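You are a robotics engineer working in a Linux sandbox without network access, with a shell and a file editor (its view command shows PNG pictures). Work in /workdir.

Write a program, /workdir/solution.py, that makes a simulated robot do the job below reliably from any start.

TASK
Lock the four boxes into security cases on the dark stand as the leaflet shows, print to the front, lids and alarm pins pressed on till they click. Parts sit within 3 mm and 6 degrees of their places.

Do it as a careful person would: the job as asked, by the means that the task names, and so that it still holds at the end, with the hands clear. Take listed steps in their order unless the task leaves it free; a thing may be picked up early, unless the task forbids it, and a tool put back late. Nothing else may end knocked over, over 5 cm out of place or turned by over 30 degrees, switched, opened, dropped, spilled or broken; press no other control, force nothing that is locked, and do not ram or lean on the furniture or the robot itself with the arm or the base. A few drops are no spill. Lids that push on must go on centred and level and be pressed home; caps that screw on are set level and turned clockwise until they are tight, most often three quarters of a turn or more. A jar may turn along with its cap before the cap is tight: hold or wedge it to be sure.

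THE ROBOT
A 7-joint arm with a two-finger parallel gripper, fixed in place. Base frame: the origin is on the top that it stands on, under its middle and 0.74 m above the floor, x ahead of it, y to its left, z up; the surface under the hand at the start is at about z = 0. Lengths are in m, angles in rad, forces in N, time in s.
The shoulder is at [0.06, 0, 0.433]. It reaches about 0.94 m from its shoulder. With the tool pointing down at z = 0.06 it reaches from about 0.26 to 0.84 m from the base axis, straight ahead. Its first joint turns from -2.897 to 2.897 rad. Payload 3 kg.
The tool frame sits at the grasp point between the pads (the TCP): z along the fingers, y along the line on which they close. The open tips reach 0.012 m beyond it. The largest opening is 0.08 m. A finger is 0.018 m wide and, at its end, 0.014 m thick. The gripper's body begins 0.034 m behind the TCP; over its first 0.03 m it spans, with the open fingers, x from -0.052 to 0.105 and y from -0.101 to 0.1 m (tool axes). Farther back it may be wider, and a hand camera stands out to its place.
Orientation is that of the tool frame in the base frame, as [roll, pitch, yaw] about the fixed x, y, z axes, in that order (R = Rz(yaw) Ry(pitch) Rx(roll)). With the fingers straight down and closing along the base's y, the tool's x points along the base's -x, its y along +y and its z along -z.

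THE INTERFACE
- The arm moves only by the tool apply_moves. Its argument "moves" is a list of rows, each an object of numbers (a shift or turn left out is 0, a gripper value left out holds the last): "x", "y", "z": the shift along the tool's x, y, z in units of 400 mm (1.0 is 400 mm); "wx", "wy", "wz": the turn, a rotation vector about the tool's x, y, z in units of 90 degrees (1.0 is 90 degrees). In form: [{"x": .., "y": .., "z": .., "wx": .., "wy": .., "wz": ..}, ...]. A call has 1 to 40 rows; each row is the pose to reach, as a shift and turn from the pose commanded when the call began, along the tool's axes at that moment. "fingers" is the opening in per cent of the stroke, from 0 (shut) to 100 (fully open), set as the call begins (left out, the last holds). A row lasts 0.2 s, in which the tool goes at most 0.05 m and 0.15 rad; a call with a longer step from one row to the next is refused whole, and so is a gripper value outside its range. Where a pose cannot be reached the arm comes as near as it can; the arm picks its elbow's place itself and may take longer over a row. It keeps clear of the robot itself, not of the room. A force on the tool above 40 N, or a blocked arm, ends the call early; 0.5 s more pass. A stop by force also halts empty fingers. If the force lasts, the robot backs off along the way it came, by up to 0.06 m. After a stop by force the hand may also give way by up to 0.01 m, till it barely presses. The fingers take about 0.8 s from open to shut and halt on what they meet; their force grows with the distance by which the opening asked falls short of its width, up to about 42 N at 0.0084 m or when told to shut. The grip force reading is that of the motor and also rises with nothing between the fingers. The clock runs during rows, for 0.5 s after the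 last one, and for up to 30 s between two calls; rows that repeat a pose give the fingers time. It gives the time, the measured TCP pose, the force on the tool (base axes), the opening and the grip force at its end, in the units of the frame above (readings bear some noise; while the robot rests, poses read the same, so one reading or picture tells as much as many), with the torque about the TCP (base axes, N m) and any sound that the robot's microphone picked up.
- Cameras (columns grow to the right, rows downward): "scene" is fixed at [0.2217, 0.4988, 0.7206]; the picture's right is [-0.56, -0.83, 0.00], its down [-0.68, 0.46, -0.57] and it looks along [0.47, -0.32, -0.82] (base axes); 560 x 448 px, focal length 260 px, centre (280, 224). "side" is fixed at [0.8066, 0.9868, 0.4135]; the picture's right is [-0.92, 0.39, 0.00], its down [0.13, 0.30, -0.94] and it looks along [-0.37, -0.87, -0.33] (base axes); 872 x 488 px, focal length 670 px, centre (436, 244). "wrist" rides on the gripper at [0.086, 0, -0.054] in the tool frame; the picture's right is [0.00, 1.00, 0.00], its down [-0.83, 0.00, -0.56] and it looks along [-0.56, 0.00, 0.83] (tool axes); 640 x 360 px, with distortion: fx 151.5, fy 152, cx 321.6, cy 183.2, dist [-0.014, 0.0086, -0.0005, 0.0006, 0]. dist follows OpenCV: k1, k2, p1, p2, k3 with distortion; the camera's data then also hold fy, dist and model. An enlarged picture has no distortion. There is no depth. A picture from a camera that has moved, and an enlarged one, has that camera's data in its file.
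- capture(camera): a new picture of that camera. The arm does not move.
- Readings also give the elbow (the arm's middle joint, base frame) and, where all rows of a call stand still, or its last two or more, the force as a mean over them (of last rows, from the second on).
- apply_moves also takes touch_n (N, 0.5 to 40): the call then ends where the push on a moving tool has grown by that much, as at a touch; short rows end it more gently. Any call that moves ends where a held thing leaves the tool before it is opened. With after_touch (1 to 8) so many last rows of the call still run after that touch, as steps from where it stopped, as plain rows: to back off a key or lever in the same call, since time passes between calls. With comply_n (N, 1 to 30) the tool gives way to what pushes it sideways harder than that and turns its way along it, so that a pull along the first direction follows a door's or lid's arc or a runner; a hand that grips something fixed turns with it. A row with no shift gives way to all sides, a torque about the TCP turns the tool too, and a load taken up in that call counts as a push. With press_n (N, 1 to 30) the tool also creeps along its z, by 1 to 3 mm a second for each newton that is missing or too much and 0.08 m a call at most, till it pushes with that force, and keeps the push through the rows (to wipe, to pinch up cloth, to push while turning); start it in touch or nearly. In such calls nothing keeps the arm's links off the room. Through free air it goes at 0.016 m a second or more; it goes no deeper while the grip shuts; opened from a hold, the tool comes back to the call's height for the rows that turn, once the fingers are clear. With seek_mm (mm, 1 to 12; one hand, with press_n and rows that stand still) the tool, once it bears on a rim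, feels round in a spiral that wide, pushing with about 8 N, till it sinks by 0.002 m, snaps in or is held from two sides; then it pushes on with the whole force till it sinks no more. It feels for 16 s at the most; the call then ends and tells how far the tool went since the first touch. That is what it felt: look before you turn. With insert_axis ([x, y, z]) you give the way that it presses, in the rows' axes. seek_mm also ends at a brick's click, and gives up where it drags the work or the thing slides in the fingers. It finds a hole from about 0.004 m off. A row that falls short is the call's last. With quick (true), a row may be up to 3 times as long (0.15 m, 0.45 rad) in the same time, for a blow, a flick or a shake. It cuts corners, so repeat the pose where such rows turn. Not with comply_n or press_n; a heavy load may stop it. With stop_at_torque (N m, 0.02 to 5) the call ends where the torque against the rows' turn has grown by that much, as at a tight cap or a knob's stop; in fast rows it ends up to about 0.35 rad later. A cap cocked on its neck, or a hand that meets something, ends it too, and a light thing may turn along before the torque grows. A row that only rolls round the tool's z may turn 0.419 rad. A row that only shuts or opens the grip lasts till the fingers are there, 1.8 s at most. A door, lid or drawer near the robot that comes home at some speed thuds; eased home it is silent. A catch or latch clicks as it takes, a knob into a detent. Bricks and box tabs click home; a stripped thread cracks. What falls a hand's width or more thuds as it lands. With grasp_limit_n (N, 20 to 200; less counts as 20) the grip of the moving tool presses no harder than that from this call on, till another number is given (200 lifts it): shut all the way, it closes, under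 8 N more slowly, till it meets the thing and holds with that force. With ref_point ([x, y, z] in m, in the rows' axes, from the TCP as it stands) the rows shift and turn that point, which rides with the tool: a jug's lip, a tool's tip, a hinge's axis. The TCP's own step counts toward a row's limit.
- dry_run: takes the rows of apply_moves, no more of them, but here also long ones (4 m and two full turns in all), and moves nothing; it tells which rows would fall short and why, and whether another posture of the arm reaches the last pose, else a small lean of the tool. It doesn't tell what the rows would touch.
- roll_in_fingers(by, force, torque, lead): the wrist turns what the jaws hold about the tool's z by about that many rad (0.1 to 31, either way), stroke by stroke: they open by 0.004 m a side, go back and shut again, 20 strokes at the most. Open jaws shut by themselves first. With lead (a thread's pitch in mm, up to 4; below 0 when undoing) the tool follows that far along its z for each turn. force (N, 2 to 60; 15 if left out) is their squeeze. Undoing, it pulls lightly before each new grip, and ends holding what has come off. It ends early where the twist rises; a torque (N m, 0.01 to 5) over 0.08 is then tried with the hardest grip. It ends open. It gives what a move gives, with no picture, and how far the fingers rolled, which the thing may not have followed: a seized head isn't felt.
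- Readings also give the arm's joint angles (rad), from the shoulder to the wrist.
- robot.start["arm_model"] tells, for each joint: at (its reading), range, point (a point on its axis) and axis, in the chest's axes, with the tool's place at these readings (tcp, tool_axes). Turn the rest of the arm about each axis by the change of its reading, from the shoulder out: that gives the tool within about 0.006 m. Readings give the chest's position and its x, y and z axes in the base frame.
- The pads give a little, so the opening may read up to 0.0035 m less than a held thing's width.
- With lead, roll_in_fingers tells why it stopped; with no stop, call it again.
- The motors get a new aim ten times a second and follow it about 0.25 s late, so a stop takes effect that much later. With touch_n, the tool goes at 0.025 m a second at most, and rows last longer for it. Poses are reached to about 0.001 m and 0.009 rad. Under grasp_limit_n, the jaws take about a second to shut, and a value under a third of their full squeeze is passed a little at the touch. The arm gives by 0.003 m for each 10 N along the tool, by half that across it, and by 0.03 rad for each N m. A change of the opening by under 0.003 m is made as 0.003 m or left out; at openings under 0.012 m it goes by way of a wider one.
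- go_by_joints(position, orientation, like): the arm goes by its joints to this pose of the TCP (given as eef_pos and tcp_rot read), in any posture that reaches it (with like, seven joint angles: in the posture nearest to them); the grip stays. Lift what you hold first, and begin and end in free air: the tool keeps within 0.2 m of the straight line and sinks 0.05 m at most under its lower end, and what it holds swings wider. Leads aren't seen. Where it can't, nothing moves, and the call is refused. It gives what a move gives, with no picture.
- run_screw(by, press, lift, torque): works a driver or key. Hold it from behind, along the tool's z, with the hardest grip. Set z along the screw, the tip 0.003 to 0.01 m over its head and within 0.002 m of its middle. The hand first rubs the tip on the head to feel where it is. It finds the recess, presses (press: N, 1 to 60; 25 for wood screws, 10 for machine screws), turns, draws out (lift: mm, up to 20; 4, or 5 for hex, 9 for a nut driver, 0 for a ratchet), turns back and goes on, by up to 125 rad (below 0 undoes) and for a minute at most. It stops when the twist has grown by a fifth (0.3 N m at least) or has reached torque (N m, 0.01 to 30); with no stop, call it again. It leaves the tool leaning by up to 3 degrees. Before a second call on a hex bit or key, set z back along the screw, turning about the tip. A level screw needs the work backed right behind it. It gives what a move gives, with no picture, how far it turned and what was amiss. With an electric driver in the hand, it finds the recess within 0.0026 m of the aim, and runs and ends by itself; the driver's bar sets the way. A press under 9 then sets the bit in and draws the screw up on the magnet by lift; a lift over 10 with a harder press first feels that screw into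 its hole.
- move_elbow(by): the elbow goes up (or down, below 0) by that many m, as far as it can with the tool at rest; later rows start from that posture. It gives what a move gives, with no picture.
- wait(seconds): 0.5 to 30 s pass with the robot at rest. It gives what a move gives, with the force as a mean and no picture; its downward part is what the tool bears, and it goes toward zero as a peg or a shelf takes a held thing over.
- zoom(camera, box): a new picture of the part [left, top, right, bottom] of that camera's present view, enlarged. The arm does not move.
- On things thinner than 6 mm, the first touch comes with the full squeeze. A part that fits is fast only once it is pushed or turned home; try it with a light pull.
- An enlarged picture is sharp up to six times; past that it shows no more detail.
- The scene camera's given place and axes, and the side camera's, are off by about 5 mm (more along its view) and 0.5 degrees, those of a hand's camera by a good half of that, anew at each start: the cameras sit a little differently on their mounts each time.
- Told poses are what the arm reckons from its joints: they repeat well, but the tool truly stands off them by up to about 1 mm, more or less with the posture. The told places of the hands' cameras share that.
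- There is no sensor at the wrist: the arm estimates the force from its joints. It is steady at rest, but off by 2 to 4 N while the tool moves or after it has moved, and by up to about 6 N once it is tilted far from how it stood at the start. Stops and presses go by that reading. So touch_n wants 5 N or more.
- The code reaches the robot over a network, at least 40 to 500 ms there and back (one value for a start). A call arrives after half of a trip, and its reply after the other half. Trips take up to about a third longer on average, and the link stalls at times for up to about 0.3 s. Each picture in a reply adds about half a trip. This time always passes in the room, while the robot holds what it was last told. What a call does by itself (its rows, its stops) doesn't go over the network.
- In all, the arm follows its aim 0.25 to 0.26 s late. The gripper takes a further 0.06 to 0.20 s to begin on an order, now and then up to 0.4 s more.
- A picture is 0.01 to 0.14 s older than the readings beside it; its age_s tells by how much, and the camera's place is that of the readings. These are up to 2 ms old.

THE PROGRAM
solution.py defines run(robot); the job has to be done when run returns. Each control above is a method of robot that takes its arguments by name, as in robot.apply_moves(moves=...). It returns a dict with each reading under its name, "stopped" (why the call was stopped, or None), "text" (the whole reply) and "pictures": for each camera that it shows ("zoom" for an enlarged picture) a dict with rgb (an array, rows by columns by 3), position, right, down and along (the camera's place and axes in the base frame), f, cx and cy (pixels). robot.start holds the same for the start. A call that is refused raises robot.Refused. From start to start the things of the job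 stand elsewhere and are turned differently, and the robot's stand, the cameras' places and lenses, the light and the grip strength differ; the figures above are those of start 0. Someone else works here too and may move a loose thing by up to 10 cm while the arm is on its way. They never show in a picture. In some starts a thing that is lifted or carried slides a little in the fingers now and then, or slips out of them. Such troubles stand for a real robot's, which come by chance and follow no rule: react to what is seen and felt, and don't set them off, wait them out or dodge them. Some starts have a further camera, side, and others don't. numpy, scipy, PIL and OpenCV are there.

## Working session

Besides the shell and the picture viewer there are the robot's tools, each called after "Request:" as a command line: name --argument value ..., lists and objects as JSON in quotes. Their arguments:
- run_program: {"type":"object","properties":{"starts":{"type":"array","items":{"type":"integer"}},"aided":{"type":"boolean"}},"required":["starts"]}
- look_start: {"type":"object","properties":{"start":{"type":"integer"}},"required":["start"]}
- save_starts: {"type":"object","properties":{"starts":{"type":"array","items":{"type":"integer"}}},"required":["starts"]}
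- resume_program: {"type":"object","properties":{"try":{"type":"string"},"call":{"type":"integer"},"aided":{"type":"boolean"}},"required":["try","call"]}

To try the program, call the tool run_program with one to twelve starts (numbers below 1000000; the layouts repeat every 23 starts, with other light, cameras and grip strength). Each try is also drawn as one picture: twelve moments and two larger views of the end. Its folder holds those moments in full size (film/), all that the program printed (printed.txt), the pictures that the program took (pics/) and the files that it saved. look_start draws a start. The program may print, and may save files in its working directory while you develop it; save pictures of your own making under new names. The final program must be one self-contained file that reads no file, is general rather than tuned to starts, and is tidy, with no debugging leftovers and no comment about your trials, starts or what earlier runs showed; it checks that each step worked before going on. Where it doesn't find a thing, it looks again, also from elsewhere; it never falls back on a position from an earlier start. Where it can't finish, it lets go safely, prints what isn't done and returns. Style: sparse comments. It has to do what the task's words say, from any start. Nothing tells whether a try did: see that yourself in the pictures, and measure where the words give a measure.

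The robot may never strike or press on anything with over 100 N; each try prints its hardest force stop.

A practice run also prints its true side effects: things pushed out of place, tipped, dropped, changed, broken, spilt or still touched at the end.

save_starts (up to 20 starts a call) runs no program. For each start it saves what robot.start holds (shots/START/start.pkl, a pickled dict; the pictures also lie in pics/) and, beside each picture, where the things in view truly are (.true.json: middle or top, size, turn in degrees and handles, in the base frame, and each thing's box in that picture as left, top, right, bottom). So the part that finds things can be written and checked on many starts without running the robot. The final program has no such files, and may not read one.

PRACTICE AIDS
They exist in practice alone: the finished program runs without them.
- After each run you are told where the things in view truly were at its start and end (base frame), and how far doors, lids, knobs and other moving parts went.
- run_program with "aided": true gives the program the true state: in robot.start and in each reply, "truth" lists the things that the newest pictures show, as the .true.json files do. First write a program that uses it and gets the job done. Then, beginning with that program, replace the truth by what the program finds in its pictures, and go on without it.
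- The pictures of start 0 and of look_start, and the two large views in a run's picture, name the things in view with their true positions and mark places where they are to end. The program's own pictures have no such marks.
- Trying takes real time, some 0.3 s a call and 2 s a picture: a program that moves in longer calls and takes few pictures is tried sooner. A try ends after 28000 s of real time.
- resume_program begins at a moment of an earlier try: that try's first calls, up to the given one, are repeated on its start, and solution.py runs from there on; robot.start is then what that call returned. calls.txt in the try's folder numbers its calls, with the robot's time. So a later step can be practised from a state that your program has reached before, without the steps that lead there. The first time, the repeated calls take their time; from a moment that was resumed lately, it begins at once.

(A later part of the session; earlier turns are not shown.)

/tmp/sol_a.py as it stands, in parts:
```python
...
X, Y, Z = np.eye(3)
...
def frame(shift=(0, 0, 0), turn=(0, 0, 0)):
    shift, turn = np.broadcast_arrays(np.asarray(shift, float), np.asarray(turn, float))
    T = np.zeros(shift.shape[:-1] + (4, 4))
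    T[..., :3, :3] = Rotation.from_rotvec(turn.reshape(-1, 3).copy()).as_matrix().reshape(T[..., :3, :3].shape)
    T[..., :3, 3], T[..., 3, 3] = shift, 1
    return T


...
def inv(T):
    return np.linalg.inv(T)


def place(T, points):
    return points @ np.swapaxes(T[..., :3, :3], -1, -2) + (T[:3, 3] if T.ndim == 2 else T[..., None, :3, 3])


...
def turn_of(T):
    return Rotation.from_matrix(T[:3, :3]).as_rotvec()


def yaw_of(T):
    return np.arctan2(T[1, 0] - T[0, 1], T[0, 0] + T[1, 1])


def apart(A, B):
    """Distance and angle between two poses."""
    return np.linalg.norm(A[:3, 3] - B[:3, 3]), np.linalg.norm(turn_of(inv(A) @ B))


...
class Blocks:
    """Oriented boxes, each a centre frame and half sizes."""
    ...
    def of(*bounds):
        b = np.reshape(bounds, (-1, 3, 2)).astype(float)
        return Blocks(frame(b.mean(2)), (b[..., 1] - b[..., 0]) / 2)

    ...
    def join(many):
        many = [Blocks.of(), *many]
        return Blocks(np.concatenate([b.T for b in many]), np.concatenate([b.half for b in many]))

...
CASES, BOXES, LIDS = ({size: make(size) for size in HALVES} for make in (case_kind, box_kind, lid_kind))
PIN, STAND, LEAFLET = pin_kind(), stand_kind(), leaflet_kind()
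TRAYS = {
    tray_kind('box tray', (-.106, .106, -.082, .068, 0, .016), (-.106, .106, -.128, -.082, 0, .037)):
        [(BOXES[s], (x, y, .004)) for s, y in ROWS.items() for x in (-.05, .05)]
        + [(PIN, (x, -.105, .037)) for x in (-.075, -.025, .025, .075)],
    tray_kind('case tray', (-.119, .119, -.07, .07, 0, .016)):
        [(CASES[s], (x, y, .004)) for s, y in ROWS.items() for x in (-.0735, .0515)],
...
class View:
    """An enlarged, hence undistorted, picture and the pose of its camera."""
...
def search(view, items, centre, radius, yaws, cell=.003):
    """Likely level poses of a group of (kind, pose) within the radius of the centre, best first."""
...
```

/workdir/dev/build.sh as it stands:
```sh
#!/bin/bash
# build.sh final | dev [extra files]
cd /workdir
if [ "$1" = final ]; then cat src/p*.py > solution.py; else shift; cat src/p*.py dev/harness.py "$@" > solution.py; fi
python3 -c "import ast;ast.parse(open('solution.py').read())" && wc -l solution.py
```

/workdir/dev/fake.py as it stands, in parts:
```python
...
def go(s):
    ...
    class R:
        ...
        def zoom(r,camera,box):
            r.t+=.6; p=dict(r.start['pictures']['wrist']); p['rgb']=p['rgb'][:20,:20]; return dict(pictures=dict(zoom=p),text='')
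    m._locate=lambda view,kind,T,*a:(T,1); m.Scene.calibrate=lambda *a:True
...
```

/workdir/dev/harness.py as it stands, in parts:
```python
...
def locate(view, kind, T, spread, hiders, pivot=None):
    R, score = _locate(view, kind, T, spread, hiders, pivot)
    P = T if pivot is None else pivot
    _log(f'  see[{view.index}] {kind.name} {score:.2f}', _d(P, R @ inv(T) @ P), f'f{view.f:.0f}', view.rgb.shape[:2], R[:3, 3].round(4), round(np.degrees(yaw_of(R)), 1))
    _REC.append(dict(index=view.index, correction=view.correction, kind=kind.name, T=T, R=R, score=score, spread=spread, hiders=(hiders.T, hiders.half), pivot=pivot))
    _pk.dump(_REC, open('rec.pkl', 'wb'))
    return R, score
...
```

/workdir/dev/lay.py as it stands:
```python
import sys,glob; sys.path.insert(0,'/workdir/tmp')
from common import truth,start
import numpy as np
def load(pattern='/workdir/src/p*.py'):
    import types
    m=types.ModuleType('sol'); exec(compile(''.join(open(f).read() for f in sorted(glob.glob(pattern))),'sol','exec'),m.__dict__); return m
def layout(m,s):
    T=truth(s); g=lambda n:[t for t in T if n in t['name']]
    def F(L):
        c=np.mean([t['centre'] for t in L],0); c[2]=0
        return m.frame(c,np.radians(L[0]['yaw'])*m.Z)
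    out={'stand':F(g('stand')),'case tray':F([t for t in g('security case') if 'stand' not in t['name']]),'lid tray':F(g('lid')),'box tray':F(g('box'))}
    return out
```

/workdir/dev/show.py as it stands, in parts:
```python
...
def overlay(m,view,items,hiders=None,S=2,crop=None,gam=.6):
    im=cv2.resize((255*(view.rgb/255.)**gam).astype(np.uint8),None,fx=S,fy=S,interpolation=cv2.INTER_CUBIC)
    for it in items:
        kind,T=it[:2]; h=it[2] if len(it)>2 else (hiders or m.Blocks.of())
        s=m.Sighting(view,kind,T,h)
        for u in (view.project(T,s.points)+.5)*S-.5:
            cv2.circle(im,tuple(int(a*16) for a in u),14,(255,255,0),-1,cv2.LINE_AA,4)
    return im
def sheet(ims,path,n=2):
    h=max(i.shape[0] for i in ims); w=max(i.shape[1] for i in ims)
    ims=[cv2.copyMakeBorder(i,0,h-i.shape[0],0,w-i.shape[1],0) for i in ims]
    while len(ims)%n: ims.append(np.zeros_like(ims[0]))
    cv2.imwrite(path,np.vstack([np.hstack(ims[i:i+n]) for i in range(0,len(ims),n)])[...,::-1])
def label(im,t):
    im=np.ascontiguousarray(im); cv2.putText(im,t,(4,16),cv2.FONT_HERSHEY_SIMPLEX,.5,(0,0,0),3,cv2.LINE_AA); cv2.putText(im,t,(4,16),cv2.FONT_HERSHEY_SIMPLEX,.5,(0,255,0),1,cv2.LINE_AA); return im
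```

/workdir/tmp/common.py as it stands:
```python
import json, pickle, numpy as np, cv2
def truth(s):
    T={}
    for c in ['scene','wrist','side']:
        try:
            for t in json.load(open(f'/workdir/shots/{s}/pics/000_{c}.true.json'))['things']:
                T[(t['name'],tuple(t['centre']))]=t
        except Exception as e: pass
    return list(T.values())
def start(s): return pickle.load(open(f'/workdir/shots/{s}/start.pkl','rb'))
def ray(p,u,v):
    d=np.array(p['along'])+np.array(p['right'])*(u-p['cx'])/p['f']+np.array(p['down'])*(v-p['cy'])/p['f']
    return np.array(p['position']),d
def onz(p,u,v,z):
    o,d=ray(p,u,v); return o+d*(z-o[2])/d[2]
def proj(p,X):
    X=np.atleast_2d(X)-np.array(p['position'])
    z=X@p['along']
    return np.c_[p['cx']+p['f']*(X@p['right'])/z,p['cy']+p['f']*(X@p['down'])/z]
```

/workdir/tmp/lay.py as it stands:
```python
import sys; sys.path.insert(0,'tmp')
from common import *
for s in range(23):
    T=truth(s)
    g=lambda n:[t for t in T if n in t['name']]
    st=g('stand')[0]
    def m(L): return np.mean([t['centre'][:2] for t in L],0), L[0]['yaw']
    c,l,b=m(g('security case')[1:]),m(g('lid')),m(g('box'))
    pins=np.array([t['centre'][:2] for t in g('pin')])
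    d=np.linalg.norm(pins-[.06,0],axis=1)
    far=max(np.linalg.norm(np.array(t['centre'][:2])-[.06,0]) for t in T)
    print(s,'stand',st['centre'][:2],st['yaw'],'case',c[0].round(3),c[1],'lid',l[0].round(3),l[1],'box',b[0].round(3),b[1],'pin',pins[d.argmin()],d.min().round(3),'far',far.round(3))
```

```bash
cd /workdir/dev
cat > s2.py <<'EOF'
from lay import *
import time
m=load(); globals().update({k:v for k,v in m.__dict__.items() if not k.startswith('__')})
np.set_printoptions(suppress=True,linewidth=200)
for s in map(int,sys.argv[1:]):
    L=layout(m,s); S=start(s); out=f'{s:2d}'
    for cam in ('scene','wrist'):
        t0=time.time(); v=View(S['pictures'][cam],np.eye(4)); out+=' | '+cam
        for tr,items in TRAYS.items():
            group=[(tr,np.eye(4))]+[(k,frame(p)) for k,p in items]
            c=search(v,group,L['stand'][:3,3],.45,np.arange(72)*np.pi/36,.004)
            good=[apart(T,L[tr.name])[0]<.03 and apart(T,L[tr.name])[1]<.1 for T in c]
            out+=' '+tr.name[0]+':'+(str(good.index(True)) if any(good) else '-')
        c=search(v,[(LEAFLET,np.eye(4))],place(L['lid tray'],np.array([.06,.09,0])),.1,yaw_of(L['lid tray'])+np.arange(-12,13)*.035,.004)
        r=[locate(v,LEAFLET,T,(.012,.012,.004,.03,.01,.05),Blocks.of()) for T in c]; T,sc=max(r,key=lambda r:r[1]); D=inv(L['lid tray'])@T
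        out+=f' leaf {sc:.2f} {(D[:3,3]*1e3).round()} {np.degrees(turn_of(D)).round()}'
    print(out,round(time.time()-t0,1),flush=True)
EOF
export OMP_NUM_THREADS=1; python3 s2.py $(seq 0 11) > /tmp/a.txt & OMP_NUM_THREADS=1 python3 s2.py $(seq 12 22) > /tmp/b.txt; wait; cat /tmp/a.txt /tmp/b.txt
```

```text
 0 | scene b:0 c:0 l:0 leaf 0.66 [118. 132.  -1.] [-0.  0.  6.] | wrist b:0 c:0 l:0 leaf 0.86 [106.  92.   0.] [-0. -0.  3.] 2.6
 1 | scene b:0 c:0 l:0 leaf 0.75 [ 35. 101.   0.] [ 0. -0.  2.] | wrist b:0 c:0 l:0 leaf 0.71 [31. 98.  2.] [-1.  0.  2.] 2.5
 2 | scene b:0 c:0 l:0 leaf 0.76 [56. 89. -0.] [-0. -0. -4.] | wrist b:- c:- l:0 leaf 0.54 [54. 97. -1.] [-0. -0. -1.] 2.4
 3 | scene b:0 c:0 l:0 leaf 0.85 [93. 75. -0.] [-0. -0. -1.] | wrist b:- c:0 l:0 leaf 0.48 [62. 89. -1.] [-1.  0.  0.] 2.5
 4 | scene b:0 c:0 l:0 leaf 0.74 [116. 126.   1.] [-0. -0.  6.] | wrist b:- c:- l:0 leaf 0.31 [165.  29.   0.] [ 0. -0.  7.] 2.5
 5 | scene b:0 c:0 l:0 leaf 0.84 [144.  85.   0.] [ 0. -0. -2.] | wrist b:- c:0 l:0 leaf 0.53 [142.  98.   1.] [-0.  0. -0.] 2.4
 6 | scene b:0 c:0 l:0 leaf 0.84 [ 99. 115.   0.] [-1.  0.  6.] | wrist b:0 c:0 l:- leaf 0.42 [105. 173.   0.] [ 0.  0. -2.] 2.4
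 7 | scene b:0 c:0 l:0 leaf 0.74 [92. 67.  0.] [-0. -0. -2.] | wrist b:- c:- l:0 leaf 0.63 [95. 75. -1.] [-0.  0.  0.] 2.4
 8 | scene b:0 c:0 l:0 leaf 0.92 [104.  99.  -2.] [-1. -0.  3.] | wrist b:0 c:0 l:0 leaf 0.56 [103. 127.  -0.] [-0.  0. -4.] 2.3
 9 | scene b:0 c:0 l:0 leaf 0.65 [142. 113.  -1.] [1. 0. 2.] | wrist b:- c:0 l:0 leaf 0.86 [157. 100.  -0.] [-0. -0.  2.] 2.3
10 | scene b:0 c:0 l:0 leaf 0.73 [ 98. 116.  -0.] [0. 0. 5.] | wrist b:0 c:0 l:0 leaf 0.45 [ 81. 157.   0.] [ -0.   0. -16.] 2.3
11 | scene b:0 c:0 l:0 leaf 0.94 [170.  90.  -1.] [-1. -0. -0.] | wrist b:0 c:0 l:0 leaf 0.48 [156. 115.  -1.] [-0.  0. -1.] 2.3
12 | scene b:0 c:0 l:0 leaf 0.85 [131.  87.  -0.] [-0.  0. -0.] | wrist b:- c:0 l:0 leaf 0.53 [103. 114.   0.] [0. 0. 8.] 2.5
13 | scene b:0 c:0 l:0 leaf 0.59 [64. 82. -0.] [-0.  0. -4.] | wrist b:- c:0 l:0 leaf 0.49 [ 97. 119.   0.] [ 0.  0. -0.] 2.4
14 | scene b:0 c:0 l:0 leaf 0.79 [ 93. 114.   1.] [ 0. -0. 10.] | wrist b:- c:0 l:0 leaf 0.59 [ 86. 125.  -0.] [ 0. -0.  7.] 2.3
15 | scene b:0 c:0 l:0 leaf 0.94 [101.  76.  -1.] [-1.  0.  2.] | wrist b:- c:0 l:0 leaf 0.75 [106.  83.  -1.] [-1.  0.  2.] 2.5
16 | scene b:0 c:0 l:0 leaf 0.59 [102.  90.  -1.] [ 0. -0.  1.] | wrist b:0 c:1 l:- leaf 0.41 [158.  98.  -0.] [ 0. -0.  0.] 2.4
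17 | scene b:0 c:0 l:0 leaf 0.80 [87. 78.  1.] [-1. -0. -3.] | wrist b:- c:- l:0 leaf 0.30 [-19. 139.  -0.] [  0.  -0. -15.] 2.5
18 | scene b:0 c:0 l:0 leaf 0.81 [99. 86.  1.] [ 0. -0. -1.] | wrist b:- c:0 l:0 leaf 0.55 [94. 89.  1.] [-1. -0. -1.] 2.4
19 | scene b:0 c:0 l:0 leaf 0.76 [90. 90. -1.] [-0. -0. -2.] | wrist b:0 c:0 l:- leaf 0.48 [173.  89.   0.] [ 0. -0. -6.] 2.3
20 | scene b:0 c:0 l:0 leaf 0.94 [ 63. 108.  -0.] [-1.  0.  3.] | wrist b:- c:0 l:0 leaf 0.93 [ 67. 110.  -0.] [-0.  0.  3.] 2.3
21 | scene b:0 c:0 l:0 leaf 0.42 [160.  90.   0.] [-0. -0.  1.] | wrist b:- c:- l:0 leaf 0.28 [-21. -13.  -4.] [-1. -0.  0.] 2.3
22 | scene b:0 c:0 l:0 leaf 0.76 [88. 81.  1.] [-0.  0. -0.] | wrist b:- c:0 l:0 leaf 0.80 [88. 78. -0.] [-0. -0.  1.] 2.3
```

```bash
cd /workdir/dev && cat > pics.py <<'EOF'
import json,glob,pickle,numpy as np,cv2
def zooms(run):
    out=[None]
    for f in sorted(glob.glob(f'/workdir/runs/{run}*/pics/*_zoom.json'),key=lambda f:int(f.split('/')[-1].split('_')[0])):
        p=json.load(open(f)); p={k:(np.array(v) if isinstance(v,list) else v) for k,v in p.items()}; p['rgb']=cv2.imread(f[:-4]+'png')[...,::-1].copy(); p['file']=f; out.append(p)
    return out
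def recs(run): return pickle.load(open(glob.glob(f'/workdir/runs/{run}*/rec.pkl')[0],'rb'))
EOF
cat > view.py <<'EOF'
"""view.py RUN index...  : the program's zooms with its fits"""
from lay import *; from pics import *; from show import *
m=load(); KINDS={k.name:k for k in [*m.CASES.values(),*m.BOXES.values(),*m.LIDS.values(),m.PIN,m.STAND,m.LEAFLET,*m.TRAYS]}
Zs=zooms(sys.argv[1]); R=recs(sys.argv[1]); ims=[]
for a in sys.argv[2:]:
    i=int(a.rstrip('r')); rs=[r for r in R if r['index']==i and r['kind'] in KINDS]
    v=m.View(Zs[i],rs[0]['correction'] if rs else np.eye(4))
    ims.append(label(overlay(m,v,[] if a[-1]=='r' else [(KINDS[r['kind']],r['R'],m.Blocks(*r['hiders'])) for r in rs][-12:],S=1),f'{i} '+' '.join(f"{r['kind']} {r['score']:.2f}" for r in rs[-3:])))
sheet(ims,'/workdir/tmp/a.png',2)
EOF
python3 view.py 006 1 2 6 9 18 19
```

```text
(no output)
```

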